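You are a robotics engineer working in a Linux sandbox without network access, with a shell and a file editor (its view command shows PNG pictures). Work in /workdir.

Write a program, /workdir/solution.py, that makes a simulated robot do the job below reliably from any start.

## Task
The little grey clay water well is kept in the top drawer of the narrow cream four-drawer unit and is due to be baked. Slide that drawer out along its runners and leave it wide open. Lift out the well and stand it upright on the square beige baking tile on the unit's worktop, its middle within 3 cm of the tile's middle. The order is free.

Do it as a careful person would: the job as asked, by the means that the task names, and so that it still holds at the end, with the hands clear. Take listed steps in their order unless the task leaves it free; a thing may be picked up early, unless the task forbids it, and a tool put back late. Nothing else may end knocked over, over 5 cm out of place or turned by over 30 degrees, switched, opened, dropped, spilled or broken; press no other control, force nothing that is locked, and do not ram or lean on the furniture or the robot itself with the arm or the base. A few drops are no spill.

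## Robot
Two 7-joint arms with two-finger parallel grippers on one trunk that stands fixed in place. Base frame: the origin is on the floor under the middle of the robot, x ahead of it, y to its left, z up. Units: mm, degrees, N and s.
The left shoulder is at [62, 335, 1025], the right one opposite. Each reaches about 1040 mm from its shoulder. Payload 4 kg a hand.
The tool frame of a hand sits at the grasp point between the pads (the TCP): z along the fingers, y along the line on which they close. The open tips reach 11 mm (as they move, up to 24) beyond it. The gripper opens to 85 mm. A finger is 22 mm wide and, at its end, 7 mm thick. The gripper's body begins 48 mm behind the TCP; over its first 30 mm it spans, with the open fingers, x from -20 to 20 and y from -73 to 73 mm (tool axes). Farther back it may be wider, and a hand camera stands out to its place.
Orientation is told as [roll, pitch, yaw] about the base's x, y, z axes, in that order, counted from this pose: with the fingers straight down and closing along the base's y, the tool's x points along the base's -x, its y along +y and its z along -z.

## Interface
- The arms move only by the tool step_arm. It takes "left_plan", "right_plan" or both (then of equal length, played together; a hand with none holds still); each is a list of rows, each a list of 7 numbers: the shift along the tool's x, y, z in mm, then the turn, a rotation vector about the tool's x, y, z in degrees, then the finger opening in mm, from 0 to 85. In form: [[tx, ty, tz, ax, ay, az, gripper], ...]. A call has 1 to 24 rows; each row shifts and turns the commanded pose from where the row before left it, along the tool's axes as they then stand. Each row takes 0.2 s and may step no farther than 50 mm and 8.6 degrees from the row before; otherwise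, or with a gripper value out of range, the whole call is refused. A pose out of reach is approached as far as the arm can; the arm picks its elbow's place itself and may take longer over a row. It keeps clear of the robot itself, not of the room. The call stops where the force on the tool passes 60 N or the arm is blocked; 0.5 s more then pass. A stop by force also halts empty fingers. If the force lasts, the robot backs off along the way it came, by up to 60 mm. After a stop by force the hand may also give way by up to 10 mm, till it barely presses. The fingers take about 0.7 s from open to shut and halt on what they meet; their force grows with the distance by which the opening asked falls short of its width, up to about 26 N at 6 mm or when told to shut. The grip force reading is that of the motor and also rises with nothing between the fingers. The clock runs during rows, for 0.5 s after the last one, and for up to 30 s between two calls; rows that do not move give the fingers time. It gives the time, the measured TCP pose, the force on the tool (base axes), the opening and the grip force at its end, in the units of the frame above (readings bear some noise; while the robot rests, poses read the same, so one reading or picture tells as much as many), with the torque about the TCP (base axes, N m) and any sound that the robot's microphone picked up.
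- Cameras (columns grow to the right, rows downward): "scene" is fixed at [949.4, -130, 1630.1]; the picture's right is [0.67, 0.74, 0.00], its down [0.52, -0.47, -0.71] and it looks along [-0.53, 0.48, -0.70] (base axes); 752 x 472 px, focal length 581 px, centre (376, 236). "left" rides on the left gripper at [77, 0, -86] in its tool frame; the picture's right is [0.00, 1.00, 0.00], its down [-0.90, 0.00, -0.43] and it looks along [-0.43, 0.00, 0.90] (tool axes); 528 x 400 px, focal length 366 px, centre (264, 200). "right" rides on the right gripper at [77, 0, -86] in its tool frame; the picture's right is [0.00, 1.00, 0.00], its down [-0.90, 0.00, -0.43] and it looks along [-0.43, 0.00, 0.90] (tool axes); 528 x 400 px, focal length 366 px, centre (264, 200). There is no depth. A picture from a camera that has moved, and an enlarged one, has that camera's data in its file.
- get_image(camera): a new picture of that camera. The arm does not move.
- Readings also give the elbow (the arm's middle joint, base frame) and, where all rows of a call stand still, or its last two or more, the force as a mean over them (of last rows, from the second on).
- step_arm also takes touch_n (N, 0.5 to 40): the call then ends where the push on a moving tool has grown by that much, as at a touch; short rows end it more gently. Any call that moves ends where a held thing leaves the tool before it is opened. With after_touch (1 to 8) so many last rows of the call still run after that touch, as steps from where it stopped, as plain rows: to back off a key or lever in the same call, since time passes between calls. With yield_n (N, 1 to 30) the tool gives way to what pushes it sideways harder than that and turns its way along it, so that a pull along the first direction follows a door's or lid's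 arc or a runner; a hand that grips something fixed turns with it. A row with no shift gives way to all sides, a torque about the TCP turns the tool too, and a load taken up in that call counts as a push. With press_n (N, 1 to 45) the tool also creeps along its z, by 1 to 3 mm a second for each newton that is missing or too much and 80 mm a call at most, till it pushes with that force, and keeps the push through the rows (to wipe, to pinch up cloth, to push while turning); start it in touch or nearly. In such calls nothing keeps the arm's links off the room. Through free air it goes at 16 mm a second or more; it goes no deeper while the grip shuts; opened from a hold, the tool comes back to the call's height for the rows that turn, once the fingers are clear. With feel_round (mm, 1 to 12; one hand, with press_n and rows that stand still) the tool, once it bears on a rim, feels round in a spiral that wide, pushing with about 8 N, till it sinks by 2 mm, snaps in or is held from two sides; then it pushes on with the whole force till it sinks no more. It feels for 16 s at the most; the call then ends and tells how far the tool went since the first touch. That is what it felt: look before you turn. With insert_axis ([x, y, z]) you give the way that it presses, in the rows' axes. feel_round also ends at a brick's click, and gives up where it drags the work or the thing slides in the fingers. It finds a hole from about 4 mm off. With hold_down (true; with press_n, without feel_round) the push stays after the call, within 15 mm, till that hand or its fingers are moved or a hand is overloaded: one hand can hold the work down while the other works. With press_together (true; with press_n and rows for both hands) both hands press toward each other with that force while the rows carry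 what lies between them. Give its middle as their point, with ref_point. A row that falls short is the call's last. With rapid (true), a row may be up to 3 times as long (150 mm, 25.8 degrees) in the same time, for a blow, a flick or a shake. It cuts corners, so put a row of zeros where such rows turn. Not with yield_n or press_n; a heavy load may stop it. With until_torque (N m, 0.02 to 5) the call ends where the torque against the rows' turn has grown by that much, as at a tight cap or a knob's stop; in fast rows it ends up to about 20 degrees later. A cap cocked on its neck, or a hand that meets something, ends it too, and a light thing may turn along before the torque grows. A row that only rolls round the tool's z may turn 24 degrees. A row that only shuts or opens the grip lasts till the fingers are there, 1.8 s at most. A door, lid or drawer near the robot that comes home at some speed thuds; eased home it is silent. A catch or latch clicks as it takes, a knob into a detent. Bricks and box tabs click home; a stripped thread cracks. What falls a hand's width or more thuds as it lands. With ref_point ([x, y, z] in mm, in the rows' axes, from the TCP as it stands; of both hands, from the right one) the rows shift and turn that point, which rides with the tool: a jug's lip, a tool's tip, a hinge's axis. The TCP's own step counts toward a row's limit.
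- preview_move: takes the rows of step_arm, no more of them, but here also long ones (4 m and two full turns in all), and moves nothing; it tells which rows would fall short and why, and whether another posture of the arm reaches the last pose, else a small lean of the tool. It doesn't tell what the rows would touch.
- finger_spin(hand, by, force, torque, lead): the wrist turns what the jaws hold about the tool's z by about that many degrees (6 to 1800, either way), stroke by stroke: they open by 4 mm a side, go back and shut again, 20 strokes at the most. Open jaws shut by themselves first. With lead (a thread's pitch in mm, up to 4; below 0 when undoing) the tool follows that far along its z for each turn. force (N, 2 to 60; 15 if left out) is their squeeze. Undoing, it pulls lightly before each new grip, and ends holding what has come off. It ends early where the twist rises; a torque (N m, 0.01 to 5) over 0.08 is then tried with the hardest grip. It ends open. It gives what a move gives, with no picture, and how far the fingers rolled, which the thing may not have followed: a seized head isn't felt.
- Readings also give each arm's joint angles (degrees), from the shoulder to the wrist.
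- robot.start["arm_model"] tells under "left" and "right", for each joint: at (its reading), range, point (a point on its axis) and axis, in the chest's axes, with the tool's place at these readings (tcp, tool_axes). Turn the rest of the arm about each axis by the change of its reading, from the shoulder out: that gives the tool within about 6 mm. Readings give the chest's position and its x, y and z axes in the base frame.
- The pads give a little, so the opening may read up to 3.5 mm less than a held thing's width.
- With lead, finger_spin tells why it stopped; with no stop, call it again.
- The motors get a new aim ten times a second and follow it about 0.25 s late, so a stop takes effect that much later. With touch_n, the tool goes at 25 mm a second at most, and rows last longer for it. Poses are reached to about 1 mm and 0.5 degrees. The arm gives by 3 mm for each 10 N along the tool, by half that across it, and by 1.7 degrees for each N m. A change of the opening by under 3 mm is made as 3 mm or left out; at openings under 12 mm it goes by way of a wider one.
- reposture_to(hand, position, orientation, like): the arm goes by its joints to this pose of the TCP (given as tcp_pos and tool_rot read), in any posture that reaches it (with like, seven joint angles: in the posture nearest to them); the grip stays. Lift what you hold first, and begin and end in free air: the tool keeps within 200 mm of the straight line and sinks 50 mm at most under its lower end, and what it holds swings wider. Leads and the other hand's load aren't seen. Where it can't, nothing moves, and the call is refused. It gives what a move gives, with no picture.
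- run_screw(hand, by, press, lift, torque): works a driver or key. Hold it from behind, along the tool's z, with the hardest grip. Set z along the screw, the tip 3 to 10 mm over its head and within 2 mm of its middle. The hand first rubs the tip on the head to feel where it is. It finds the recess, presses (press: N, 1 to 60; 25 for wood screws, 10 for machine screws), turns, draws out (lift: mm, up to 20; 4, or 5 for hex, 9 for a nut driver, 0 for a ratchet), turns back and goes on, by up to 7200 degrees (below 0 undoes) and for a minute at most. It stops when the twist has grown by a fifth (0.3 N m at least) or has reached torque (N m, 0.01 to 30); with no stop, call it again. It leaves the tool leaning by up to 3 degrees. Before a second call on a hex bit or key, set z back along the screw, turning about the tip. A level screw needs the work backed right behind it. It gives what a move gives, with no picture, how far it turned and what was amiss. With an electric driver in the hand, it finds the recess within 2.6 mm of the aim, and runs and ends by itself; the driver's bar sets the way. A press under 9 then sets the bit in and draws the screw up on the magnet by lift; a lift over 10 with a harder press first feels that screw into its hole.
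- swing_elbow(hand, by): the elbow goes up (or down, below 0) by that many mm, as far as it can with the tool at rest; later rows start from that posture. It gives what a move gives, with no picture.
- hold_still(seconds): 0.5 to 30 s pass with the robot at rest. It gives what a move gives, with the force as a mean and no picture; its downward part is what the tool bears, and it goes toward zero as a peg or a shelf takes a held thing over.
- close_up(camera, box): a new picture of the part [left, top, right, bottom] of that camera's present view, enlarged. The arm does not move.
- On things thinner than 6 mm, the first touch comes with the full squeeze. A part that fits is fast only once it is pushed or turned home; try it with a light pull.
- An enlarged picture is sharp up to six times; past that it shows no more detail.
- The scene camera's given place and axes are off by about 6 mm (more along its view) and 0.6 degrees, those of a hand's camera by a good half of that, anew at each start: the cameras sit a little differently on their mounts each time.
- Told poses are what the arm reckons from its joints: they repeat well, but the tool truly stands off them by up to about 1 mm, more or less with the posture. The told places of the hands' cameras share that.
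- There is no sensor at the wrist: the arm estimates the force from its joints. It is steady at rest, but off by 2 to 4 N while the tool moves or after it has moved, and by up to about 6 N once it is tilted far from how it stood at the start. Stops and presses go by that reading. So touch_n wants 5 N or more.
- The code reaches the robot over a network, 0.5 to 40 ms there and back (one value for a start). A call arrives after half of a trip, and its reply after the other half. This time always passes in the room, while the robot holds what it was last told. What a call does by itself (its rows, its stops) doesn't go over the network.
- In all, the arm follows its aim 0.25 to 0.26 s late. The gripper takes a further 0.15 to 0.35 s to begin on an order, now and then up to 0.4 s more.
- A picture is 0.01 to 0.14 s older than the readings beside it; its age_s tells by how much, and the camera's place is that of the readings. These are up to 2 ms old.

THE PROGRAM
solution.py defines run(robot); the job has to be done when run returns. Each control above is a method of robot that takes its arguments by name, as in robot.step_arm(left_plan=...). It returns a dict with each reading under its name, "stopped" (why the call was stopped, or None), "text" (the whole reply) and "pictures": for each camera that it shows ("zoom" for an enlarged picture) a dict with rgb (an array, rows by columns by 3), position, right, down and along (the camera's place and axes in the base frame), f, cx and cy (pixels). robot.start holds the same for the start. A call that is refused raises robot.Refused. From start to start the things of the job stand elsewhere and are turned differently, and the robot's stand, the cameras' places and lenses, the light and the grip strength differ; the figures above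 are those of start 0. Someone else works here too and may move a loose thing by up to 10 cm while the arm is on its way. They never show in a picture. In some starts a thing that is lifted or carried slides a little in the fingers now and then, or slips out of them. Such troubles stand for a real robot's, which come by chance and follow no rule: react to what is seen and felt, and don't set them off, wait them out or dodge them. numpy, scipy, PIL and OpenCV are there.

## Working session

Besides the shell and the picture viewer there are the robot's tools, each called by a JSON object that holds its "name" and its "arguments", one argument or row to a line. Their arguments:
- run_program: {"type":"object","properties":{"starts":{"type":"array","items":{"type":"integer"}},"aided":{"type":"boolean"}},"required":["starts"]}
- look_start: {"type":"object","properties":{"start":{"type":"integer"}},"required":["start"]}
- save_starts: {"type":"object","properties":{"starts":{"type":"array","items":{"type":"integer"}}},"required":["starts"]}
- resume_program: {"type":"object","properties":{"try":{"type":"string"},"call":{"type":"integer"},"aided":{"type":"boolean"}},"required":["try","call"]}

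Start 0 reads:
t: 0.0
left_tcp_pos: [436.8, 449.6, 1096.5]
left_tool_rot: [0.0, 0.0, 0.0]
left_force: [0.0, 0.0, 0.0]
left_torque: [0.0, 0.0, 0.0]
left_width: 85.1
left_grasp_force: 0.1
left_joint angles: [22.7, 14.3, 53.4, 85.8, -11.5, 85.6, -149.3]
left_elbow: [163.9, 295.0, 1431.0]
right_tcp_pos: [372.1, 55.1, 1108.5]
right_tool_rot: [0.1, 0.0, 0.0]
right_force: [0.0, 0.0, 0.0]
right_torque: [0.0, 0.0, 0.0]
right_width: 85.1
right_grasp_force: 0.0
right_joint angles: [52.1, 25.5, 2.3, 62.1, -1.1, 92.4, 130.0]
right_elbow: [175.7, -190.8, 1405.1]
chest position: [0.1, -0.0, 1024.7]
chest axes: [[1.0, 0.0, 0.0], [0.0, 1.0, 0.0], [0.0, 0.0, 1.0]]
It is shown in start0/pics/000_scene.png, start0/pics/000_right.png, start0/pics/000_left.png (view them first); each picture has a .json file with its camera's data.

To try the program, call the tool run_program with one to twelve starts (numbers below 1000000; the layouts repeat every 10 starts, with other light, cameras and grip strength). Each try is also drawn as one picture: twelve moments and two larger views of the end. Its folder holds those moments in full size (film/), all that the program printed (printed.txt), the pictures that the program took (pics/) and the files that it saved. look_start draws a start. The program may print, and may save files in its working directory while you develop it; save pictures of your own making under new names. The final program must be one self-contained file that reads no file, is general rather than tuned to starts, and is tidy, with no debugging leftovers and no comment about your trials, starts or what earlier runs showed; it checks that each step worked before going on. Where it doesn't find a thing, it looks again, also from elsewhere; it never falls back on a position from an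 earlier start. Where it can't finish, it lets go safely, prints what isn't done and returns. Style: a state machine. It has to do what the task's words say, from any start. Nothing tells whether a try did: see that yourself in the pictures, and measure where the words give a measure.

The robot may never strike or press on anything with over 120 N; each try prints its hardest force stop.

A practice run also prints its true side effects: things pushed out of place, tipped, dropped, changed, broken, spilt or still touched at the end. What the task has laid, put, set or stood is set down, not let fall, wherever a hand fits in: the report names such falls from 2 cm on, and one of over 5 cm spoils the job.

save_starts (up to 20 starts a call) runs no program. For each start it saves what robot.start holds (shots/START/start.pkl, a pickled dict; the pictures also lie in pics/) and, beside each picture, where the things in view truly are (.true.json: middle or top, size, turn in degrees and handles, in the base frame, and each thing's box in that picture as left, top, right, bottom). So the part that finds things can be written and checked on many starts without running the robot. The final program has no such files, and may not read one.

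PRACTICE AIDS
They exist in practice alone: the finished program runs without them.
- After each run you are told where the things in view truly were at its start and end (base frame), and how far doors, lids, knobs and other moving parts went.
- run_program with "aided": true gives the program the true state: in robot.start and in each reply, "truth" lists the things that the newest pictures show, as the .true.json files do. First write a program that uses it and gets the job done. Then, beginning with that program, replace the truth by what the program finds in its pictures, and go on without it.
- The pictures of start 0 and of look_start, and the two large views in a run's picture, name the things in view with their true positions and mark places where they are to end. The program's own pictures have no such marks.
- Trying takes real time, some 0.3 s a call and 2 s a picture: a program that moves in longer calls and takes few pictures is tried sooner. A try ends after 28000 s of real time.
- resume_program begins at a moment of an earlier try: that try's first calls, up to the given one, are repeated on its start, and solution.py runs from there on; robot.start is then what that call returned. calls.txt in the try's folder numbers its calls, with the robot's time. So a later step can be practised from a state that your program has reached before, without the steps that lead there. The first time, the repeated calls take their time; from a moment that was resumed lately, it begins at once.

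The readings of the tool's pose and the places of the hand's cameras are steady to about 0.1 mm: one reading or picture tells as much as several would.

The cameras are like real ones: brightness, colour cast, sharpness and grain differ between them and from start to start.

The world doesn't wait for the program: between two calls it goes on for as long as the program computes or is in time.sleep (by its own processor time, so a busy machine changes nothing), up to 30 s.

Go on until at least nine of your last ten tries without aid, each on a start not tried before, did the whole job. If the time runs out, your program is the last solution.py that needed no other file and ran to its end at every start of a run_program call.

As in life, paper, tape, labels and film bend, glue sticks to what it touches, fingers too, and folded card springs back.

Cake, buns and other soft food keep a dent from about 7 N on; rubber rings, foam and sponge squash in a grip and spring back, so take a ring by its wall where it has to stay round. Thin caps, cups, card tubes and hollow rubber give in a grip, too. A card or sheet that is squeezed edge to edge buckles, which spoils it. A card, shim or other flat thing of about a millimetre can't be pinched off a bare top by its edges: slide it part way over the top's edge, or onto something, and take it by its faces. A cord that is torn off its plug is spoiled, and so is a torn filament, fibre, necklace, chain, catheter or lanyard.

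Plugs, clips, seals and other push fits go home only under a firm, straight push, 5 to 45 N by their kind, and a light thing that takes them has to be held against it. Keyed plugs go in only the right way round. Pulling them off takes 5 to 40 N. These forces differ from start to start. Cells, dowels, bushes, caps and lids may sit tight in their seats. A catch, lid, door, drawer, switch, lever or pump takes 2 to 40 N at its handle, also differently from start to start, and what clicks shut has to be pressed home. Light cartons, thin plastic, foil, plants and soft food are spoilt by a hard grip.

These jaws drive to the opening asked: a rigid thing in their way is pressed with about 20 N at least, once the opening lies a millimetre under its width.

```bash
cd /workdir; ls -laR . | head -50; cat start0/pics/*.json; nproc; python3 -c "import cv2, scipy, numpy; print(cv2.__version__, scipy.__version__, numpy.__version__)"
```

```text
.:
total 16
drwxr-xr-x  4 agent agent 4096 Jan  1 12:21 .
drwxr-xr-x 22 root  root  4096 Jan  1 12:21 ..
drwxr-xr-x  2 agent agent 4096 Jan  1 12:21 pics
drwxr-xr-x  3 agent agent 4096 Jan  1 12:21 start0

./pics:
total 8
drwxr-xr-x 2 agent agent 4096 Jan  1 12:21 .
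drwxr-xr-x 4 agent agent 4096 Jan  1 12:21 ..

./start0:
total 12
drwxr-xr-x 3 agent agent 4096 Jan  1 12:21 .
drwxr-xr-x 4 agent agent 4096 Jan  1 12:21 ..
drwxr-xr-x 2 agent agent 4096 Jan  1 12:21 pics

./start0/pics:
total 1092
drwxr-xr-x 2 agent agent   4096 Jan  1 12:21 .
drwxr-xr-x 3 agent agent   4096 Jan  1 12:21 ..
-rw-r--r-- 1 agent agent    193 Jan  1  1970 000_left.json
-rw-r--r-- 1 agent agent 274311 Jan  1  1970 000_left.png
-rw-r--r-- 1 agent agent    192 Jan  1  1970 000_right.json
-rw-r--r-- 1 agent agent 343729 Jan  1  1970 000_right.png
-rw-r--r-- 1 agent agent    196 Jan  1  1970 000_scene.json
-rw-r--r-- 1 agent agent 478602 Jan  1  1970 000_scene.png
{"position": [360.1, 449.4, 1183.3], "right": [0.0007, 1.0, 0.0006], "down": [0.9022, -0.0009, 0.4312], "along": [0.4312, 0.0003, -0.9022], "f": 366.3, "cx": 264.0, "cy": 200.0, "age_s": 0.019}{"position": [296.1, 54.6, 1195.0], "right": [0.0011, 1.0, 0.0026], "down": [0.9026, -0.0021, 0.4303], "along": [0.4304, 0.0019, -0.9026], "f": 366.3, "cx": 264.0, "cy": 200.0, "age_s": 0.045}{"position": [949.4, -130.0, 1630.1], "right": [0.6729, 0.7397, 0.0], "down": [0.5198, -0.4729, -0.7115], "along": [-0.5263, 0.4788, -0.7027], "f": 581.4, "cx": 376.0, "cy": 236.0, "age_s": 0.072}2
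4.12.0 1.16.1 2.3.5
```

View /workdir/start0/pics/000_scene.png

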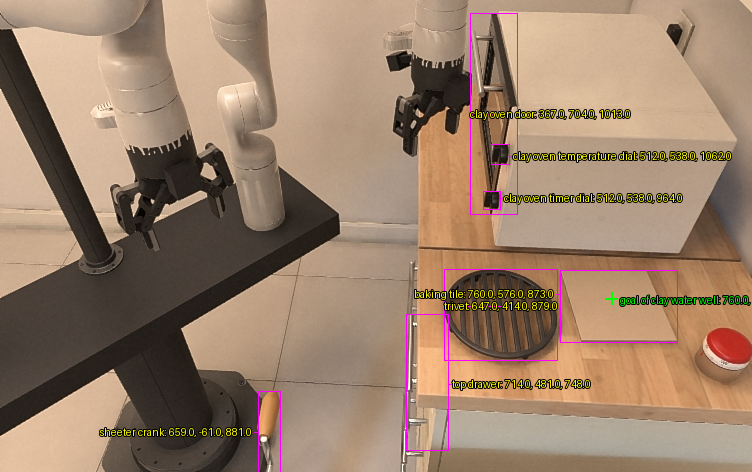

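View /workdir/start0/pics/000_right.png

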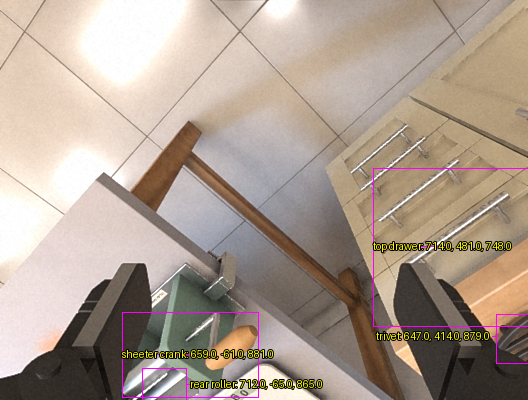

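View /workdir/start0/pics/000_left.png

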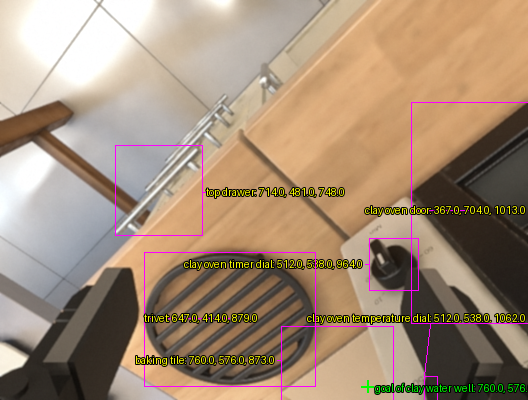

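{"name": "save_starts", "arguments": {
  "starts": [0,1,2,3,4,5,6,7,8,9,10,11,12,13,14,15,16,17,18,19]
}}

```text
shots/0: start.pkl, pics/000_scene.true.json, pics/000_right.true.json, pics/000_left.true.json
shots/1: start.pkl, pics/000_scene.true.json, pics/000_right.true.json, pics/000_left.true.json
shots/2: start.pkl, pics/000_scene.true.json, pics/000_right.true.json, pics/000_left.true.json
shots/3: start.pkl, pics/000_scene.true.json, pics/000_right.true.json, pics/000_left.true.json
shots/4: start.pkl, pics/000_scene.true.json, pics/000_right.true.json, pics/000_left.true.json
shots/5: start.pkl, pics/000_scene.true.json, pics/000_right.true.json, pics/000_left.true.json
shots/6: start.pkl, pics/000_scene.true.json, pics/000_right.true.json, pics/000_left.true.json
shots/7: start.pkl, pics/000_scene.true.json, pics/000_right.true.json, pics/000_left.true.json
shots/8: start.pkl, pics/000_scene.true.json, pics/000_right.true.json, pics/000_left.true.json
shots/9: start.pkl, pics/000_scene.true.json, pics/000_right.true.json, pics/000_left.true.json
shots/10: start.pkl, pics/000_scene.true.json, pics/000_right.true.json, pics/000_left.true.json
shots/11: start.pkl, pics/000_scene.true.json, pics/000_right.true.json, pics/000_left.true.json
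shots/12: start.pkl, pics/000_scene.true.json, pics/000_right.true.json, pics/000_left.true.json
shots/13: start.pkl, pics/000_scene.true.json, pics/000_right.true.json, pics/000_left.true.json
shots/14: start.pkl, pics/000_scene.true.json, pics/000_right.true.json, pics/000_left.true.json
shots/15: start.pkl, pics/000_scene.true.json, pics/000_right.true.json, pics/000_left.true.json
shots/16: start.pkl, pics/000_scene.true.json, pics/000_right.true.json, pics/000_left.true.json
shots/17: start.pkl, pics/000_scene.true.json, pics/000_right.true.json, pics/000_left.true.json
shots/18: start.pkl, pics/000_scene.true.json, pics/000_right.true.json, pics/000_left.true.json
shots/19: start.pkl, pics/000_scene.true.json, pics/000_right.true.json, pics/000_left.true.json
```

```bash
cd /workdir; ls -R shots | head -40; cat shots/0/pics/*.true.json
```

```text
shots:
0
1
10
11
12
13
14
15
16
17
18
19
2
3
4
5
6
7
8
9

shots/0:
pics
start.pkl

shots/0/pics:
000_left.json
000_left.png
000_left.true.json
000_right.json
000_right.png
000_right.true.json
000_scene.json
000_scene.png
000_scene.true.json

shots/1:
pics
start.pkl
{"time_s": 0.0, "things": [{"name": "top drawer", "centre": [714.0, 481.0, 748.0], "handles": [[548.0, 315.0, 761.0]], "moves": "slides", "axis": [-0.71, -0.71, 0.0], "now": 0.0, "shut_open": [0.0, 445.0], "box": [115, 145, 202, 235]}, {"name": "baking tile", "top": [760.0, 576.0, 876.0], "size": [136.0, 136.0], "yaw": -45.0}, {"name": "clay oven temperature dial", "centre": [512.0, 538.0, 1062.0], "handles": [[513.0, 539.0, 1062.0]], "moves": "turns", "axis": [0.71, 0.71, 0.0], "pivot": [519.0, 546.0, 1062.0], "now": 0.0, "shut_open": [0.0, 270.0], "box": [424, 376, 437, 400]}, {"name": "clay oven timer dial", "centre": [512.0, 538.0, 964.0], "handles": [[513.0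, 539.0, 964.0]], "moves": "turns", "axis": [0.71, 0.71, 0.0], "pivot": [519.0, 546.0, 964.0], "now": 0.0, "shut_open": [0.0, 270.0], "box": [369, 238, 418, 290]}, {"name": "clay oven door", "centre": [367.0, 704.0, 1013.0], "handles": [[333.0, 676.0, 1108.0]], "moves": "turns", "axis": [0.71, -0.71, 0.0], "pivot": [394.0, 677.0, 892.0], "now": -0.0, "shut_open": [0.0, 88.0], "box": [411, 102, 528, 323]}, {"name": "trivet", "centre": [647.0, 414.0, 879.0], "size": [180.0, 180.0, 18.0], "yaw": -45.0, "tilt": 0, "foot_top_z": [870.0, 888.0], "box": [144, 252, 315, 386]}, {"name": "sheeter crank", "centre": [659.0, -61.0, 881.0], "handles": [[575.0, 23.0, 935.0]], "moves": "turns", "axis": [-0.71, 0.71, 0.0], "pivot": [688.0, -90.0, 865.0], "now": 0.0, "shut_open": [0.0, 360.0]}, {"name": "baking tile", "centre": [760.0, 576.0, 873.0], "size": [150.0, 150.0, 6.0], "yaw": -42.0, "tilt": 0, "foot_top_z": [870.0, 876.0], "box": [281, 326, 393, 400]}, {"name": "rear roller", "centre": [712.0, -65.0, 865.0], "moves": "turns", "axis": [0.71, -0.71, 0.0], "pivot": [712.0, -65.0, 865.0], "now": 0.0, "shut_open": [0.0, 360.0]}]}{"time_s": 0.0, "things": [{"name": "top drawer", "centre": [714.0, 481.0, 748.0], "handles": [[548.0, 315.0, 761.0]], "moves": "slides", "axis": [-0.71, -0.71, 0.0], "now": 0.0, "shut_open": [0.0, 445.0], "box": [373, 168, 528, 326]}, {"name": "baking tile", "top": [760.0, 576.0, 876.0], "size": [136.0, 136.0], "yaw": -45.0}, {"name": "clay oven temperature dial", "centre": [512.0, 538.0, 1062.0], "handles": [[513.0, 539.0, 1062.0]], "moves": "turns", "axis": [0.71, 0.71, 0.0], "pivot": [519.0, 546.0, 1062.0], "now": 0.0, "shut_open": [0.0, 270.0]}, {"name": "clay oven timer dial", "centre": [512.0, 538.0, 964.0], "handles": [[513.0, 539.0, 964.0]], "moves":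 "turns", "axis": [0.71, 0.71, 0.0], "pivot": [519.0, 546.0, 964.0], "now": 0.0, "shut_open": [0.0, 270.0]}, {"name": "clay oven door", "centre": [367.0, 704.0, 1013.0], "handles": [[333.0, 676.0, 1108.0]], "moves": "turns", "axis": [0.71, -0.71, 0.0], "pivot": [394.0, 677.0, 892.0], "now": -0.0, "shut_open": [0.0, 88.0]}, {"name": "trivet", "centre": [647.0, 414.0, 879.0], "size": [180.0, 180.0, 18.0], "yaw": -45.0, "tilt": 0, "foot_top_z": [870.0, 888.0], "box": [496, 314, 528, 363]}, {"name": "sheeter crank", "centre": [659.0, -61.0, 881.0], "handles": [[575.0, 23.0, 935.0]], "moves": "turns", "axis": [-0.71, 0.71, 0.0], "pivot": [688.0, -90.0, 865.0], "now": 0.0, "shut_open": [0.0, 360.0], "box": [122, 312, 258, 397]}, {"name": "baking tile", "centre": [760.0, 576.0, 873.0], "size": [150.0, 150.0, 6.0], "yaw": -42.0, "tilt": 0, "foot_top_z": [870.0, 876.0]}, {"name": "rear roller", "centre": [712.0, -65.0, 865.0], "moves": "turns", "axis": [0.71, -0.71, 0.0], "pivot": [712.0, -65.0, 865.0], "now": 0.0, "shut_open": [0.0, 360.0], "box": [142, 368, 186, 400]}]}{"time_s": 0.0, "things": [{"name": "top drawer", "centre": [714.0, 481.0, 748.0], "handles": [[548.0, 315.0, 761.0]], "moves": "slides", "axis": [-0.71, -0.71, 0.0], "now": 0.0, "shut_open": [0.0, 445.0], "box": [406, 314, 448, 450]}, {"name": "baking tile", "top": [760.0, 576.0, 876.0], "size": [136.0, 136.0], "yaw": -45.0}, {"name": "clay oven temperature dial", "centre": [512.0, 538.0, 1062.0], "handles": [[513.0, 539.0, 1062.0]], "moves": "turns", "axis": [0.71, 0.71, 0.0], "pivot": [519.0, 546.0, 1062.0], "now": 0.0, "shut_open": [0.0, 270.0], "box": [491, 144, 509, 164]}, {"name": "clay oven timer dial", "centre": [512.0, 538.0, 964.0], "handles": [[513.0, 539.0, 964.0]], "moves": "turns", "axis": [0.71, 0.71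, 0.0], "pivot": [519.0, 546.0, 964.0], "now": 0.0, "shut_open": [0.0, 270.0], "box": [483, 191, 500, 209]}, {"name": "clay oven door", "centre": [367.0, 704.0, 1013.0], "handles": [[333.0, 676.0, 1108.0]], "moves": "turns", "axis": [0.71, -0.71, 0.0], "pivot": [394.0, 677.0, 892.0], "now": -0.0, "shut_open": [0.0, 88.0], "box": [470, 13, 517, 214]}, {"name": "trivet", "centre": [647.0, 414.0, 879.0], "size": [180.0, 180.0, 18.0], "yaw": -45.0, "tilt": 0, "foot_top_z": [870.0, 888.0], "box": [444, 269, 557, 360]}, {"name": "sheeter crank", "centre": [659.0, -61.0, 881.0], "handles": [[575.0, 23.0, 935.0]], "moves": "turns", "axis": [-0.71, 0.71, 0.0], "pivot": [688.0, -90.0, 865.0], "now": 0.0, "shut_open": [0.0, 360.0], "box": [258, 391, 280, 472]}, {"name": "baking tile", "centre": [760.0, 576.0, 873.0], "size": [150.0, 150.0, 6.0], "yaw": -42.0, "tilt": 0, "foot_top_z": [870.0, 876.0], "box": [560, 270, 677, 342]}, {"name": "rear roller", "centre": [712.0, -65.0, 865.0], "moves": "turns", "axis": [0.71, -0.71, 0.0], "pivot": [712.0, -65.0, 865.0], "now": 0.0, "shut_open": [0.0, 360.0]}]}
```

```bash
cd /workdir; mkdir -p dev; cat > dev/summ.py <<'E'
import json,pickle,numpy as np
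from PIL import Image
for s in range(20):
    d=pickle.load(open(f'shots/{s}/start.pkl','rb'))
    print('==',s,'L',d['left_tcp_pos'],d['left_tool_rot'],'R',d['right_tcp_pos'],d['right_tool_rot'],'chest',d['chest position'], 'cam',np.round(d['pictures']['scene']['position']),np.round(d['pictures']['scene']['along'],2),d['pictures']['scene']['f'])
    t=json.load(open(f'shots/{s}/pics/000_scene.true.json'))
    for th in t['things']:
        if s<10 or th['name'] in('top drawer','baking tile'):
            print('   ',{k:v for k,v in th.items() if k not in('box','pivot','now')})
for k in range(2):
  for cam in ['scene','left','right']:
    ims=[Image.open(f'shots/{s}/pics/000_{cam}.png') for s in range(k*10,k*10+10)]
    w,h=ims[0].size
    n=3 if cam=='scene' else 4
    M=Image.new('RGB',(w*n,h*((10+n-1)//n)))
    for i,im in enumerate(ims): M.paste(im,((i%n)*w,(i//n)*h))
    M.save(f'dev/m_{cam}{k}.png')
d=pickle.load(open(f'shots/0/start.pkl','rb'))
for k,v in d.items():
    if k!='pictures': print(k,repr(v))
E
python3 dev/summ.py
```

```text
== 0 L [436.8, 449.6, 1096.5] [0.0, 0.0, 0.0] R [372.1, 55.1, 1108.5] [0.1, 0.0, 0.0] chest [0.1, -0.0, 1024.7] cam [ 949. -130. 1630.] [-0.53  0.48 -0.7 ] 581.4
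    {'name': 'top drawer', 'centre': [714.0, 481.0, 748.0], 'handles': [[548.0, 315.0, 761.0]], 'moves': 'slides', 'axis': [-0.71, -0.71, 0.0], 'shut_open': [0.0, 445.0]}
    {'name': 'baking tile', 'top': [760.0, 576.0, 876.0], 'size': [136.0, 136.0], 'yaw': -45.0}
    {'name': 'clay oven temperature dial', 'centre': [512.0, 538.0, 1062.0], 'handles': [[513.0, 539.0, 1062.0]], 'moves': 'turns', 'axis': [0.71, 0.71, 0.0], 'shut_open': [0.0, 270.0]}
    {'name': 'clay oven timer dial', 'centre': [512.0, 538.0, 964.0], 'handles': [[513.0, 539.0, 964.0]], 'moves': 'turns', 'axis': [0.71, 0.71, 0.0], 'shut_open': [0.0, 270.0]}
    {'name': 'clay oven door', 'centre': [367.0, 704.0, 1013.0], 'handles': [[333.0, 676.0, 1108.0]], 'moves': 'turns', 'axis': [0.71, -0.71, 0.0], 'shut_open': [0.0, 88.0]}
    {'name': 'trivet', 'centre': [647.0, 414.0, 879.0], 'size': [180.0, 180.0, 18.0], 'yaw': -45.0, 'tilt': 0, 'foot_top_z': [870.0, 888.0]}
    {'name': 'sheeter crank', 'centre': [659.0, -61.0, 881.0], 'handles': [[575.0, 23.0, 935.0]], 'moves': 'turns', 'axis': [-0.71, 0.71, 0.0], 'shut_open': [0.0, 360.0]}
    {'name': 'baking tile', 'centre': [760.0, 576.0, 873.0], 'size': [150.0, 150.0, 6.0], 'yaw': -42.0, 'tilt': 0, 'foot_top_z': [870.0, 876.0]}
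    {'name': 'rear roller', 'centre': [712.0, -65.0, 865.0], 'moves': 'turns', 'axis': [0.71, -0.71, 0.0], 'shut_open': [0.0, 360.0]}
== 1 L [435.4, 325.4, 1088.2] [0.0, -0.1, 0.0] R [374.5, -33.3, 1111.9] [0.0, 0.0, 0.0] chest [0.1, 0.0, 1024.7] cam [ 729. -304. 1701.] [-0.25  0.56 -0.79] 612.5
    {'name': 'top drawer', 'centre': [785.0, 410.0, 748.0], 'handles': [[619.0, 244.0, 761.0]], 'moves': 'slides', 'axis': [-0.71, -0.71, 0.0], 'shut_open': [0.0, 445.0]}
    {'name': 'baking tile', 'top': [831.0, 506.0, 876.0], 'size': [136.0, 136.0], 'yaw': -45.0}
    {'name': 'clay oven temperature dial', 'centre': [583.0, 467.0, 1062.0], 'handles': [[584.0, 469.0, 1062.0]], 'moves': 'turns', 'axis': [0.71, 0.71, 0.0], 'shut_open': [0.0, 270.0]}
    {'name': 'clay oven timer dial', 'centre': [583.0, 467.0, 964.0], 'handles': [[584.0, 469.0, 964.0]], 'moves': 'turns', 'axis': [0.71, 0.71, 0.0], 'shut_open': [0.0, 270.0]}
    {'name': 'clay oven door', 'centre': [437.0, 633.0, 1013.0], 'handles': [[403.0, 605.0, 1108.0]], 'moves': 'turns', 'axis': [0.71, -0.71, 0.0], 'shut_open': [0.0, 88.0]}
    {'name': 'trivet', 'centre': [718.0, 343.0, 879.0], 'size': [180.0, 180.0, 18.0], 'yaw': -45.0, 'tilt': 0, 'foot_top_z': [870.0, 888.0]}
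    {'name': 'sheeter crank', 'centre': [729.0, -132.0, 881.0], 'handles': [[645.0, -48.0, 935.0]], 'moves': 'turns', 'axis': [-0.71, 0.71, 0.0], 'shut_open': [0.0, 360.0]}
== 2 L [420.9, 185.3, 1102.9] [0.0, 0.0, 0.0] R [440.0, -135.8, 1137.1] [0.0, 0.0, -0.1] chest [-0.0, 0.0, 1024.7] cam [  154. -1045.  1589.] [ 0.39  0.78 -0.49] 648.4
    {'name': 'top drawer', 'centre': [895.0, -15.0, 748.0], 'handles': [[660.0, -15.0, 761.0]], 'moves': 'slides', 'axis': [-1.0, 0.0, 0.0], 'shut_open': [0.0, 445.0]}
    {'name': 'baking tile', 'top': [995.0, 20.0, 876.0], 'size': [136.0, 136.0], 'yaw': -90.0}
    {'name': 'sheeter crank', 'centre': [472.0, -359.0, 881.0], 'handles': [[472.0, -240.0, 935.0]], 'moves': 'turns', 'axis': [0.0, 1.0, 0.0], 'shut_open': [0.0, 360.0]}
    {'name': 'clay oven temperature dial', 'centre': [793.0, 168.0, 1062.0], 'handles': [[794.0, 168.0, 1062.0]], 'moves': 'turns', 'axis': [1.0, 0.0, 0.0], 'shut_open': [0.0, 270.0]}
    {'name': 'rear roller', 'centre': [507.0, -400.0, 865.0], 'moves': 'turns', 'axis': [0.0, -1.0, 0.0], 'shut_open': [0.0, 360.0]}
    {'name': 'clay oven timer dial', 'centre': [793.0, 168.0, 964.0], 'handles': [[794.0, 168.0, 964.0]], 'moves': 'turns', 'axis': [1.0, 0.0, 0.0], 'shut_open': [0.0, 270.0]}
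    {'name': 'thickness dial', 'centre': [490.0, -476.0, 857.0], 'handles': [[490.0, -484.0, 857.0]], 'moves': 'turns', 'axis': [0.0, 1.0, 0.0], 'shut_open': [0.0, 90.0]}
    {'name': 'clay oven door', 'centre': [807.0, 389.0, 1013.0], 'handles': [[763.0, 392.0, 1108.0]], 'moves': 'turns', 'axis': [0.0, -1.0, 0.0], 'shut_open': [0.0, 88.0]}
== 3 L [370.1, 478.7, 1161.1] [0.1, 0.0, -0.1] R [373.1, 50.0, 1054.4] [-0.1, 0.0, 0.0] chest [-0.1, -0.1, 1024.8] cam [1006. -263. 1424.] [-0.54  0.68 -0.49] 567.0
    {'name': 'top drawer', 'centre': [785.0, 552.0, 748.0], 'handles': [[619.0, 385.0, 761.0]], 'moves': 'slides', 'axis': [-0.71, -0.71, 0.0], 'shut_open': [0.0, 445.0]}
    {'name': 'baking tile', 'top': [831.0, 647.0, 876.0], 'size': [136.0, 136.0], 'yaw': -45.0}
    {'name': 'clay oven temperature dial', 'centre': [583.0, 609.0, 1062.0], 'handles': [[584.0, 610.0, 1062.0]], 'moves': 'turns', 'axis': [0.71, 0.71, 0.0], 'shut_open': [0.0, 270.0]}
    {'name': 'clay oven timer dial', 'centre': [583.0, 609.0, 964.0], 'handles': [[584.0, 610.0, 964.0]], 'moves': 'turns', 'axis': [0.71, 0.71, 0.0], 'shut_open': [0.0, 270.0]}
    {'name': 'clay oven door', 'centre': [437.0, 775.0, 1013.0], 'handles': [[403.0, 746.0, 1108.0]], 'moves': 'turns', 'axis': [0.71, -0.71, 0.0], 'shut_open': [0.0, 88.0]}
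    {'name': 'sheeter crank', 'centre': [729.0, 9.0, 881.0], 'handles': [[645.0, 94.0, 935.0]], 'moves': 'turns', 'axis': [-0.71, 0.71, 0.0], 'shut_open': [0.0, 360.0]}
    {'name': 'trivet', 'centre': [718.0, 484.0, 879.0], 'size': [180.0, 180.0, 18.0], 'yaw': -45.0, 'tilt': 0, 'foot_top_z': [870.0, 888.0]}
== 4 L [442.4, 314.5, 1052.8] [0.3, 0.0, 0.0] R [452.0, -82.5, 1068.1] [0.1, 0.0, 0.0] chest [0.1, 0.0, 1024.6] cam [ 892. -316. 1757.] [-0.41  0.47 -0.78] 592.2
    {'name': 'top drawer', 'centre': [750.0, 375.0, 748.0], 'handles': [[583.0, 209.0, 761.0]], 'moves': 'slides', 'axis': [-0.71, -0.71, 0.0], 'shut_open': [0.0, 445.0]}
    {'name': 'baking tile', 'top': [795.0, 470.0, 876.0], 'size': [136.0, 136.0], 'yaw': -45.0}
    {'name': 'clay oven temperature dial', 'centre': [547.0, 432.0, 1062.0], 'handles': [[549.0, 433.0, 1062.0]], 'moves': 'turns', 'axis': [0.71, 0.71, 0.0], 'shut_open': [0.0, 270.0]}
    {'name': 'clay oven timer dial', 'centre': [547.0, 432.0, 964.0], 'handles': [[549.0, 433.0, 964.0]], 'moves': 'turns', 'axis': [0.71, 0.71, 0.0], 'shut_open': [0.0, 270.0]}
    {'name': 'clay oven door', 'centre': [402.0, 598.0, 1013.0], 'handles': [[368.0, 570.0, 1108.0]], 'moves': 'turns', 'axis': [0.71, -0.71, 0.0], 'shut_open': [0.0, 88.0]}
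    {'name': 'trivet', 'centre': [682.0, 308.0, 879.0], 'size': [180.0, 180.0, 18.0], 'yaw': -45.0, 'tilt': 0, 'foot_top_z': [870.0, 888.0]}
    {'name': 'sheeter crank', 'centre': [694.0, -167.0, 881.0], 'handles': [[610.0, -83.0, 935.0]], 'moves': 'turns', 'axis': [-0.71, 0.71, 0.0], 'shut_open': [0.0, 360.0]}
    {'name': 'rear roller', 'centre': [748.0, -171.0, 865.0], 'moves': 'turns', 'axis': [0.71, -0.71, 0.0], 'shut_open': [0.0, 360.0]}
    {'name': 'baking tile', 'centre': [795.0, 470.0, 873.0], 'size': [150.0, 150.0, 6.0], 'yaw': -42.0, 'tilt': 0, 'foot_top_z': [870.0, 876.0]}
== 5 L [484.8, 397.0, 1080.1] [0.0, 0.1, -0.1] R [369.3, -70.0, 1150.5] [0.0, 0.0, 0.0] chest [-0.1, 0.0, 1024.8] cam [ 819. -719. 1857.] [-0.18  0.71 -0.68] 648.4
    {'name': 'top drawer', 'centre': [895.0, 185.0, 748.0], 'handles': [[660.0, 185.0, 761.0]], 'moves': 'slides', 'axis': [-1.0, 0.0, 0.0], 'shut_open': [0.0, 445.0]}
    {'name': 'baking tile', 'top': [995.0, 220.0, 876.0], 'size': [136.0, 136.0], 'yaw': -90.0}
    {'name': 'sheeter crank', 'centre': [472.0, -159.0, 881.0], 'handles': [[472.0, -40.0, 935.0]], 'moves': 'turns', 'axis': [0.0, 1.0, 0.0], 'shut_open': [0.0, 360.0]}
    {'name': 'clay oven temperature dial', 'centre': [793.0, 368.0, 1062.0], 'handles': [[794.0, 368.0, 1062.0]], 'moves': 'turns', 'axis': [1.0, 0.0, 0.0], 'shut_open': [0.0, 270.0]}
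    {'name': 'clay oven timer dial', 'centre': [793.0, 368.0, 964.0], 'handles': [[794.0, 368.0, 964.0]], 'moves': 'turns', 'axis': [1.0, 0.0, 0.0], 'shut_open': [0.0, 270.0]}
    {'name': 'rear roller', 'centre': [507.0, -200.0, 865.0], 'moves': 'turns', 'axis': [0.0, -1.0, 0.0], 'shut_open': [0.0, 360.0]}
    {'name': 'thickness dial', 'centre': [490.0, -276.0, 857.0], 'handles': [[490.0, -284.0, 857.0]], 'moves': 'turns', 'axis': [0.0, 1.0, 0.0], 'shut_open': [0.0, 90.0]}
    {'name': 'clay oven door', 'centre': [807.0, 589.0, 1013.0], 'handles': [[763.0, 592.0, 1108.0]], 'moves': 'turns', 'axis': [0.0, -1.0, 0.0], 'shut_open': [0.0, 88.0]}
    {'name': 'trivet', 'centre': [800.0, 185.0, 879.0], 'size': [180.0, 180.0, 18.0], 'yaw': -90.0, 'tilt': 0, 'foot_top_z': [870.0, 888.0]}
== 6 L [442.9, 315.4, 1078.1] [0.0, -0.1, 0.0] R [451.2, -89.2, 1061.8] [0.0, 0.0, 0.0] chest [0.1, -0.1, 1024.7] cam [ 314. -845. 1921.] [ 0.11  0.73 -0.67] 648.4
    {'name': 'top drawer', 'centre': [845.0, 135.0, 748.0], 'handles': [[610.0, 135.0, 761.0]], 'moves': 'slides', 'axis': [-1.0, 0.0, 0.0], 'shut_open': [0.0, 445.0]}
    {'name': 'baking tile', 'top': [945.0, 170.0, 876.0], 'size': [136.0, 136.0], 'yaw': -90.0}
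    {'name': 'sheeter crank', 'centre': [422.0, -209.0, 881.0], 'handles': [[422.0, -90.0, 935.0]], 'moves': 'turns', 'axis': [0.0, 1.0, 0.0], 'shut_open': [0.0, 360.0]}
    {'name': 'rear roller', 'centre': [457.0, -250.0, 865.0], 'moves': 'turns', 'axis': [0.0, -1.0, 0.0], 'shut_open': [0.0, 360.0]}
    {'name': 'clay oven temperature dial', 'centre': [743.0, 318.0, 1062.0], 'handles': [[744.0, 318.0, 1062.0]], 'moves': 'turns', 'axis': [1.0, 0.0, 0.0], 'shut_open': [0.0, 270.0]}
    {'name': 'clay oven timer dial', 'centre': [743.0, 318.0, 964.0], 'handles': [[744.0, 318.0, 964.0]], 'moves': 'turns', 'axis': [1.0, 0.0, 0.0], 'shut_open': [0.0, 270.0]}
    {'name': 'clay oven door', 'centre': [757.0, 539.0, 1013.0], 'handles': [[713.0, 542.0, 1108.0]], 'moves': 'turns', 'axis': [0.0, -1.0, 0.0], 'shut_open': [0.0, 88.0]}
    {'name': 'trivet', 'centre': [750.0, 135.0, 879.0], 'size': [180.0, 180.0, 18.0], 'yaw': -90.0, 'tilt': 0, 'foot_top_z': [870.0, 888.0]}
    {'name': 'kitchen scale tare button', 'centre': [614.0, -355.0, 779.0], 'handles': [[614.0, -355.0, 781.0]], 'moves': 'slides', 'axis': [0.0, 0.0, -1.0], 'shut_open': [0.0, 2.0]}
    {'name': 'kitchen scale', 'centre': [700.0, -300.0, 769.0], 'size': [170.0, 220.0, 18.0], 'yaw': -90.0, 'tilt': 0, 'foot_top_z': [760.0, 778.0]}
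== 7 L [442.0, 316.7, 1043.9] [0.0, 0.0, 0.1] R [450.2, -93.2, 1115.1] [0.0, -0.1, 0.0] chest [-0.1, -0.1, 1025.0] cam [ 248. -581. 1597.] [ 0.38  0.67 -0.64] 648.4
    {'name': 'top drawer', 'centre': [945.0, 135.0, 748.0], 'handles': [[710.0, 135.0, 761.0]], 'moves': 'slides', 'axis': [-1.0, 0.0, 0.0], 'shut_open': [0.0, 445.0]}
    {'name': 'baking tile', 'top': [1045.0, 170.0, 876.0], 'size': [136.0, 136.0], 'yaw': -90.0}
    {'name': 'sheeter crank', 'centre': [522.0, -209.0, 881.0], 'handles': [[522.0, -90.0, 935.0]], 'moves': 'turns', 'axis': [0.0, 1.0, 0.0], 'shut_open': [0.0, 360.0]}
    {'name': 'rear roller', 'centre': [557.0, -250.0, 865.0], 'moves': 'turns', 'axis': [0.0, -1.0, 0.0], 'shut_open': [0.0, 360.0]}
    {'name': 'clay oven temperature dial', 'centre': [843.0, 318.0, 1062.0], 'handles': [[844.0, 318.0, 1062.0]], 'moves': 'turns', 'axis': [1.0, 0.0, 0.0], 'shut_open': [0.0, 270.0]}
    {'name': 'clay oven timer dial', 'centre': [843.0, 318.0, 964.0], 'handles': [[844.0, 318.0, 964.0]], 'moves': 'turns', 'axis': [1.0, 0.0, 0.0], 'shut_open': [0.0, 270.0]}
== 8 L [448.1, 102.8, 1064.3] [0.0, 0.0, 0.0] R [466.9, -279.0, 1077.6] [0.2, 0.0, -0.1] chest [0.0, -0.1, 1024.8] cam [  62. -788. 1529.] [ 0.4   0.74 -0.55] 644.6
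    {'name': 'top drawer', 'centre': [895.0, -115.0, 748.0], 'handles': [[660.0, -115.0, 761.0]], 'moves': 'slides', 'axis': [-1.0, 0.0, 0.0], 'shut_open': [0.0, 445.0]}
    {'name': 'baking tile', 'top': [995.0, -80.0, 876.0], 'size': [136.0, 136.0], 'yaw': -90.0}
    {'name': 'sheeter crank', 'centre': [472.0, -459.0, 881.0], 'handles': [[472.0, -340.0, 935.0]], 'moves': 'turns', 'axis': [0.0, 1.0, 0.0], 'shut_open': [0.0, 360.0]}
    {'name': 'rear roller', 'centre': [507.0, -500.0, 865.0], 'moves': 'turns', 'axis': [0.0, -1.0, 0.0], 'shut_open': [0.0, 360.0]}
    {'name': 'trivet', 'centre': [800.0, -115.0, 879.0], 'size': [180.0, 180.0, 18.0], 'yaw': -90.0, 'tilt': 0, 'foot_top_z': [870.0, 888.0]}
== 9 L [386.3, 461.0, 1129.2] [0.0, -0.1, 0.1] R [372.8, 49.9, 1062.2] [-0.1, 0.0, 0.0] chest [-0.1, 0.1, 1024.8] cam [1050.   42. 1668.] [-0.54  0.37 -0.75] 648.4
    {'name': 'top drawer', 'centre': [785.0, 481.0, 748.0], 'handles': [[619.0, 315.0, 761.0]], 'moves': 'slides', 'axis': [-0.71, -0.71, 0.0], 'shut_open': [0.0, 445.0]}
    {'name': 'baking tile', 'top': [831.0, 577.0, 876.0], 'size': [136.0, 136.0], 'yaw': -45.0}
    {'name': 'clay oven temperature dial', 'centre': [583.0, 538.0, 1062.0], 'handles': [[584.0, 540.0, 1062.0]], 'moves': 'turns', 'axis': [0.71, 0.71, 0.0], 'shut_open': [0.0, 270.0]}
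    {'name': 'clay oven timer dial', 'centre': [583.0, 538.0, 964.0], 'handles': [[584.0, 540.0, 964.0]], 'moves': 'turns', 'axis': [0.71, 0.71, 0.0], 'shut_open': [0.0, 270.0]}
    {'name': 'clay oven door', 'centre': [437.0, 704.0, 1013.0], 'handles': [[403.0, 676.0, 1108.0]], 'moves': 'turns', 'axis': [0.71, -0.71, 0.0], 'shut_open': [0.0, 88.0]}
    {'name': 'trivet', 'centre': [718.0, 414.0, 879.0], 'size': [180.0, 180.0, 18.0], 'yaw': -45.0, 'tilt': 0, 'foot_top_z': [870.0, 888.0]}
    {'name': 'sheeter crank', 'centre': [729.0, -61.0, 881.0], 'handles': [[645.0, 23.0, 935.0]], 'moves': 'turns', 'axis': [-0.71, 0.71, 0.0], 'shut_open': [0.0, 360.0]}
== 10 L [343.9, 485.9, 1051.5] [0.0, 0.1, -0.1] R [372.9, 52.5, 1031.1] [0.0, 0.0, 0.0] chest [-0.0, -0.2, 1024.8] cam [ 995. -480. 1796.] [-0.44  0.61 -0.66] 648.4
    {'name': 'top drawer', 'centre': [714.0, 481.0, 748.0], 'handles': [[548.0, 315.0, 761.0]], 'moves': 'slides', 'axis': [-0.71, -0.71, 0.0], 'shut_open': [0.0, 445.0]}
    {'name': 'baking tile', 'top': [760.0, 576.0, 876.0], 'size': [136.0, 136.0], 'yaw': -45.0}
== 11 L [402.7, 365.3, 1126.0] [0.0, -0.1, 0.0] R [375.5, -20.7, 1128.3] [0.0, 0.0, 0.0] chest [0.1, -0.1, 1024.8] cam [ 718. -383. 1626.] [-0.25  0.65 -0.72] 618.3
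    {'name': 'top drawer', 'centre': [785.0, 410.0, 748.0], 'handles': [[619.0, 244.0, 761.0]], 'moves': 'slides', 'axis': [-0.71, -0.71, 0.0], 'shut_open': [0.0, 445.0]}
    {'name': 'baking tile', 'top': [831.0, 506.0, 876.0], 'size': [136.0, 136.0], 'yaw': -45.0}
== 12 L [415.9, 194.9, 1129.3] [0.0, 0.0, -0.1] R [439.0, -137.3, 1108.9] [0.0, 0.0, 0.0] chest [0.1, -0.2, 1024.9] cam [ 737. -741. 1523.] [-0.15  0.82 -0.56] 600.9
    {'name': 'top drawer', 'centre': [895.0, -15.0, 748.0], 'handles': [[660.0, -15.0, 761.0]], 'moves': 'slides', 'axis': [-1.0, 0.0, 0.0], 'shut_open': [0.0, 445.0]}
    {'name': 'baking tile', 'top': [995.0, 20.0, 876.0], 'size': [136.0, 136.0], 'yaw': -90.0}
== 13 L [444.2, 471.6, 1071.3] [0.0, 0.0, 0.0] R [373.9, 42.8, 1031.1] [0.0, 0.0, 0.0] chest [0.1, 0.1, 1025.0] cam [ 898. -198. 1607.] [-0.42  0.59 -0.69] 586.0
    {'name': 'top drawer', 'centre': [785.0, 552.0, 748.0], 'handles': [[619.0, 385.0, 761.0]], 'moves': 'slides', 'axis': [-0.71, -0.71, 0.0], 'shut_open': [0.0, 445.0]}
    {'name': 'baking tile', 'top': [831.0, 647.0, 876.0], 'size': [136.0, 136.0], 'yaw': -45.0}
== 14 L [438.2, 418.0, 1093.7] [0.0, 0.0, -0.1] R [373.0, -50.6, 1136.7] [0.0, 0.0, 0.0] chest [-0.0, 0.1, 1024.6] cam [ 779. -308. 1798.] [-0.33  0.49 -0.81] 584.5
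    {'name': 'top drawer', 'centre': [750.0, 375.0, 748.0], 'handles': [[583.0, 209.0, 761.0]], 'moves': 'slides', 'axis': [-0.71, -0.71, 0.0], 'shut_open': [0.0, 445.0]}
    {'name': 'baking tile', 'top': [795.0, 470.0, 876.0], 'size': [136.0, 136.0], 'yaw': -45.0}
    {'name': 'baking tile', 'centre': [795.0, 470.0, 873.0], 'size': [150.0, 150.0, 6.0], 'yaw': -42.0, 'tilt': 0, 'foot_top_z': [870.0, 876.0]}
== 15 L [497.7, 495.7, 1077.6] [0.1, -0.1, -0.1] R [376.4, -5.5, 1103.3] [0.0, -0.3, 0.1] chest [0.0, 0.2, 1024.7] cam [ 368. -509. 1475.] [ 0.19  0.82 -0.55] 570.3
    {'name': 'top drawer', 'centre': [895.0, 185.0, 748.0], 'handles': [[660.0, 185.0, 761.0]], 'moves': 'slides', 'axis': [-1.0, 0.0, 0.0], 'shut_open': [0.0, 445.0]}
    {'name': 'baking tile', 'top': [995.0, 220.0, 876.0], 'size': [136.0, 136.0], 'yaw': -90.0}
== 16 L [415.4, 350.1, 1151.4] [0.0, 0.0, 0.0] R [451.5, -88.8, 1057.9] [-0.1, 0.0, -0.1] chest [-0.0, -0.1, 1024.8] cam [ 338. -683. 1555.] [ 0.23  0.8  -0.56] 648.4
    {'name': 'top drawer', 'centre': [845.0, 135.0, 748.0], 'handles': [[610.0, 135.0, 761.0]], 'moves': 'slides', 'axis': [-1.0, 0.0, 0.0], 'shut_open': [0.0, 445.0]}
    {'name': 'baking tile', 'top': [945.0, 170.0, 876.0], 'size': [136.0, 136.0], 'yaw': -90.0}
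== 17 L [435.6, 325.6, 1073.0] [0.0, -0.1, 0.1] R [452.9, -80.6, 1036.6] [0.0, 0.0, 0.0] chest [-0.0, -0.0, 1024.6] cam [ 668. -730. 1493.] [-0.08  0.86 -0.5 ] 582.2
    {'name': 'top drawer', 'centre': [945.0, 135.0, 748.0], 'handles': [[710.0, 135.0, 761.0]], 'moves': 'slides', 'axis': [-1.0, 0.0, 0.0], 'shut_open': [0.0, 445.0]}
    {'name': 'baking tile', 'top': [1045.0, 170.0, 876.0], 'size': [136.0, 136.0], 'yaw': -90.0}
== 18 L [431.4, 158.5, 1085.8] [0.0, 0.0, -0.1] R [468.7, -275.3, 1092.3] [0.0, -0.1, 0.0] chest [-0.2, -0.0, 1024.9] cam [  56. -793. 1478.] [ 0.41  0.76 -0.51] 628.9
    {'name': 'top drawer', 'centre': [895.0, -115.0, 748.0], 'handles': [[660.0, -115.0, 761.0]], 'moves': 'slides', 'axis': [-1.0, 0.0, 0.0], 'shut_open': [0.0, 445.0]}
    {'name': 'baking tile', 'top': [995.0, -80.0, 876.0], 'size': [136.0, 136.0], 'yaw': -90.0}
== 19 L [421.1, 464.4, 1129.3] [0.0, 0.1, 0.1] R [372.8, 50.3, 1031.1] [0.0, 0.0, 0.0] chest [-0.0, -0.0, 1024.7] cam [ 783. -153. 1723.] [-0.31  0.51 -0.8 ] 578.6
    {'name': 'top drawer', 'centre': [785.0, 481.0, 748.0], 'handles': [[619.0, 315.0, 761.0]], 'moves': 'slides', 'axis': [-0.71, -0.71, 0.0], 'shut_open': [0.0, 445.0]}
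    {'name': 'baking tile', 'top': [831.0, 576.0, 876.0], 'size': [136.0, 136.0], 'yaw': -45.0}
stopped None
text 't: 0.0\nleft_tcp_pos: [436.8, 449.6, 1096.5]\nleft_tool_rot: [0.0, 0.0, 0.0]\nleft_force: [0.0, 0.0, 0.0]\nleft_torque: [0.0, 0.0, 0.0]\nleft_width: 85.1\nleft_grasp_force: 0.1\nleft_joint angles: [22.7, 14.3, 53.4, 85.8, -11.5, 85.6, -149.3]\nleft_elbow: [163.9, 295.0, 1431.0]\nright_tcp_pos: [372.1, 55.1, 1108.5]\nright_tool_rot: [0.1, 0.0, 0.0]\nright_force: [0.0, 0.0, 0.0]\nright_torque: [0.0, 0.0, 0.0]\nright_width: 85.1\nright_grasp_force: 0.0\nright_joint angles: [52.1, 25.5, 2.3, 62.1, -1.1, 92.4, 130.0]\nright_elbow: [175.7, -190.8, 1405.1]\nchest position: [0.1, -0.0, 1024.7]\nchest axes: [[1.0, 0.0, 0.0], [0.0, 1.0, 0.0], [0.0, 0.0, 1.0]]'
t 0.0
left_tcp_pos [436.8, 449.6, 1096.5]
left_tool_rot [0.0, 0.0, 0.0]
left_force [0.0, 0.0, 0.0]
left_torque [0.0, 0.0, 0.0]
left_width 85.1
left_grasp_force 0.1
left_joint angles [22.7, 14.3, 53.4, 85.8, -11.5, 85.6, -149.3]
left_elbow [163.9, 295.0, 1431.0]
right_tcp_pos [372.1, 55.1, 1108.5]
right_tool_rot [0.1, 0.0, 0.0]
right_force [0.0, 0.0, 0.0]
right_torque [0.0, 0.0, 0.0]
right_width 85.1
right_grasp_force 0.0
right_joint angles [52.1, 25.5, 2.3, 62.1, -1.1, 92.4, 130.0]
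right_elbow [175.7, -190.8, 1405.1]
chest position [0.1, -0.0, 1024.7]
chest axes [[1.0, 0.0, 0.0], [0.0, 1.0, 0.0], [0.0, 0.0, 1.0]]
arm_model {'left': {'at': [22.69, 14.35, 53.4, 85.8, -11.53, 85.6, -149.28], 'range': [[-175.0, 175.0], [-126.0, 126.0], [-175.0, 175.0], [2.0, 145.0], [-175.0, 175.0], [-117.0, 117.0], [-175.0, 175.0]], 'point': [[60.0, 330.0, -128.4], [62.1, 335.0, 0.0], [112.6, 320.7, 203.8], [163.9, 295.2, 406.4], [345.6, 396.0, 389.2], [436.5, 449.8, 381.1], [436.7, 449.6, 213.6]], 'axis': [[0.0, 0.0, -1.0], [0.3857, 0.9226, 0.0], [0.2287, -0.0956, 0.9688], [-0.4875, 0.8501, 0.199], [0.8571, 0.5094, -0.0764], [-0.511, 0.8596, -0.0003], [0.0005, -0.0001, -1.0]], 'slides': [False, False, False, False, False, False, False], 'tcp': [436.7, 449.6, 71.6], 'tool_axes': [[-1.0, -0.0002, -0.0005], [-0.0002, 1.0, -0.0001], [0.0005, -0.0001, -1.0]]}, 'right': {'at': [52.06, 25.45, 2.33, 62.09, -1.1, 92.39, 129.97], 'range': [[-175.0, 175.0], [-126.0, 126.0], [-175.0, 175.0], [2.0, 145.0], [-175.0, 175.0], [-117.0, 117.0], [-175.0, 175.0]], 'point': [[60.0, -330.0, -128.4], [64.2, -333.3, 0.0], [124.9, -265.9, 190.0], [175.6, -190.5, 379.8], [304.5, -26.9, 388.7], [372.4, 54.3, 393.3], [372.2, 54.8, 225.8]], 'axis': [[0.0, 0.0, 1.0], [-0.7886, 0.6149, 0.0], [-0.2643, -0.3389, -0.9029], [-0.7655, 0.6433, -0.0174], [-0.6422, -0.7653, -0.0432], [-0.7661, 0.6427, 0.0017], [0.0004, -0.0023, 1.0]], 'slides': [False, False, False, False, False, False, False], 'tcp': [372.2, 55.1, 83.8], 'tool_axes': [[-1.0, 0.0004, 0.0004], [0.0004, 1.0, 0.0023], [-0.0004, 0.0023, -1.0]]}}
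```

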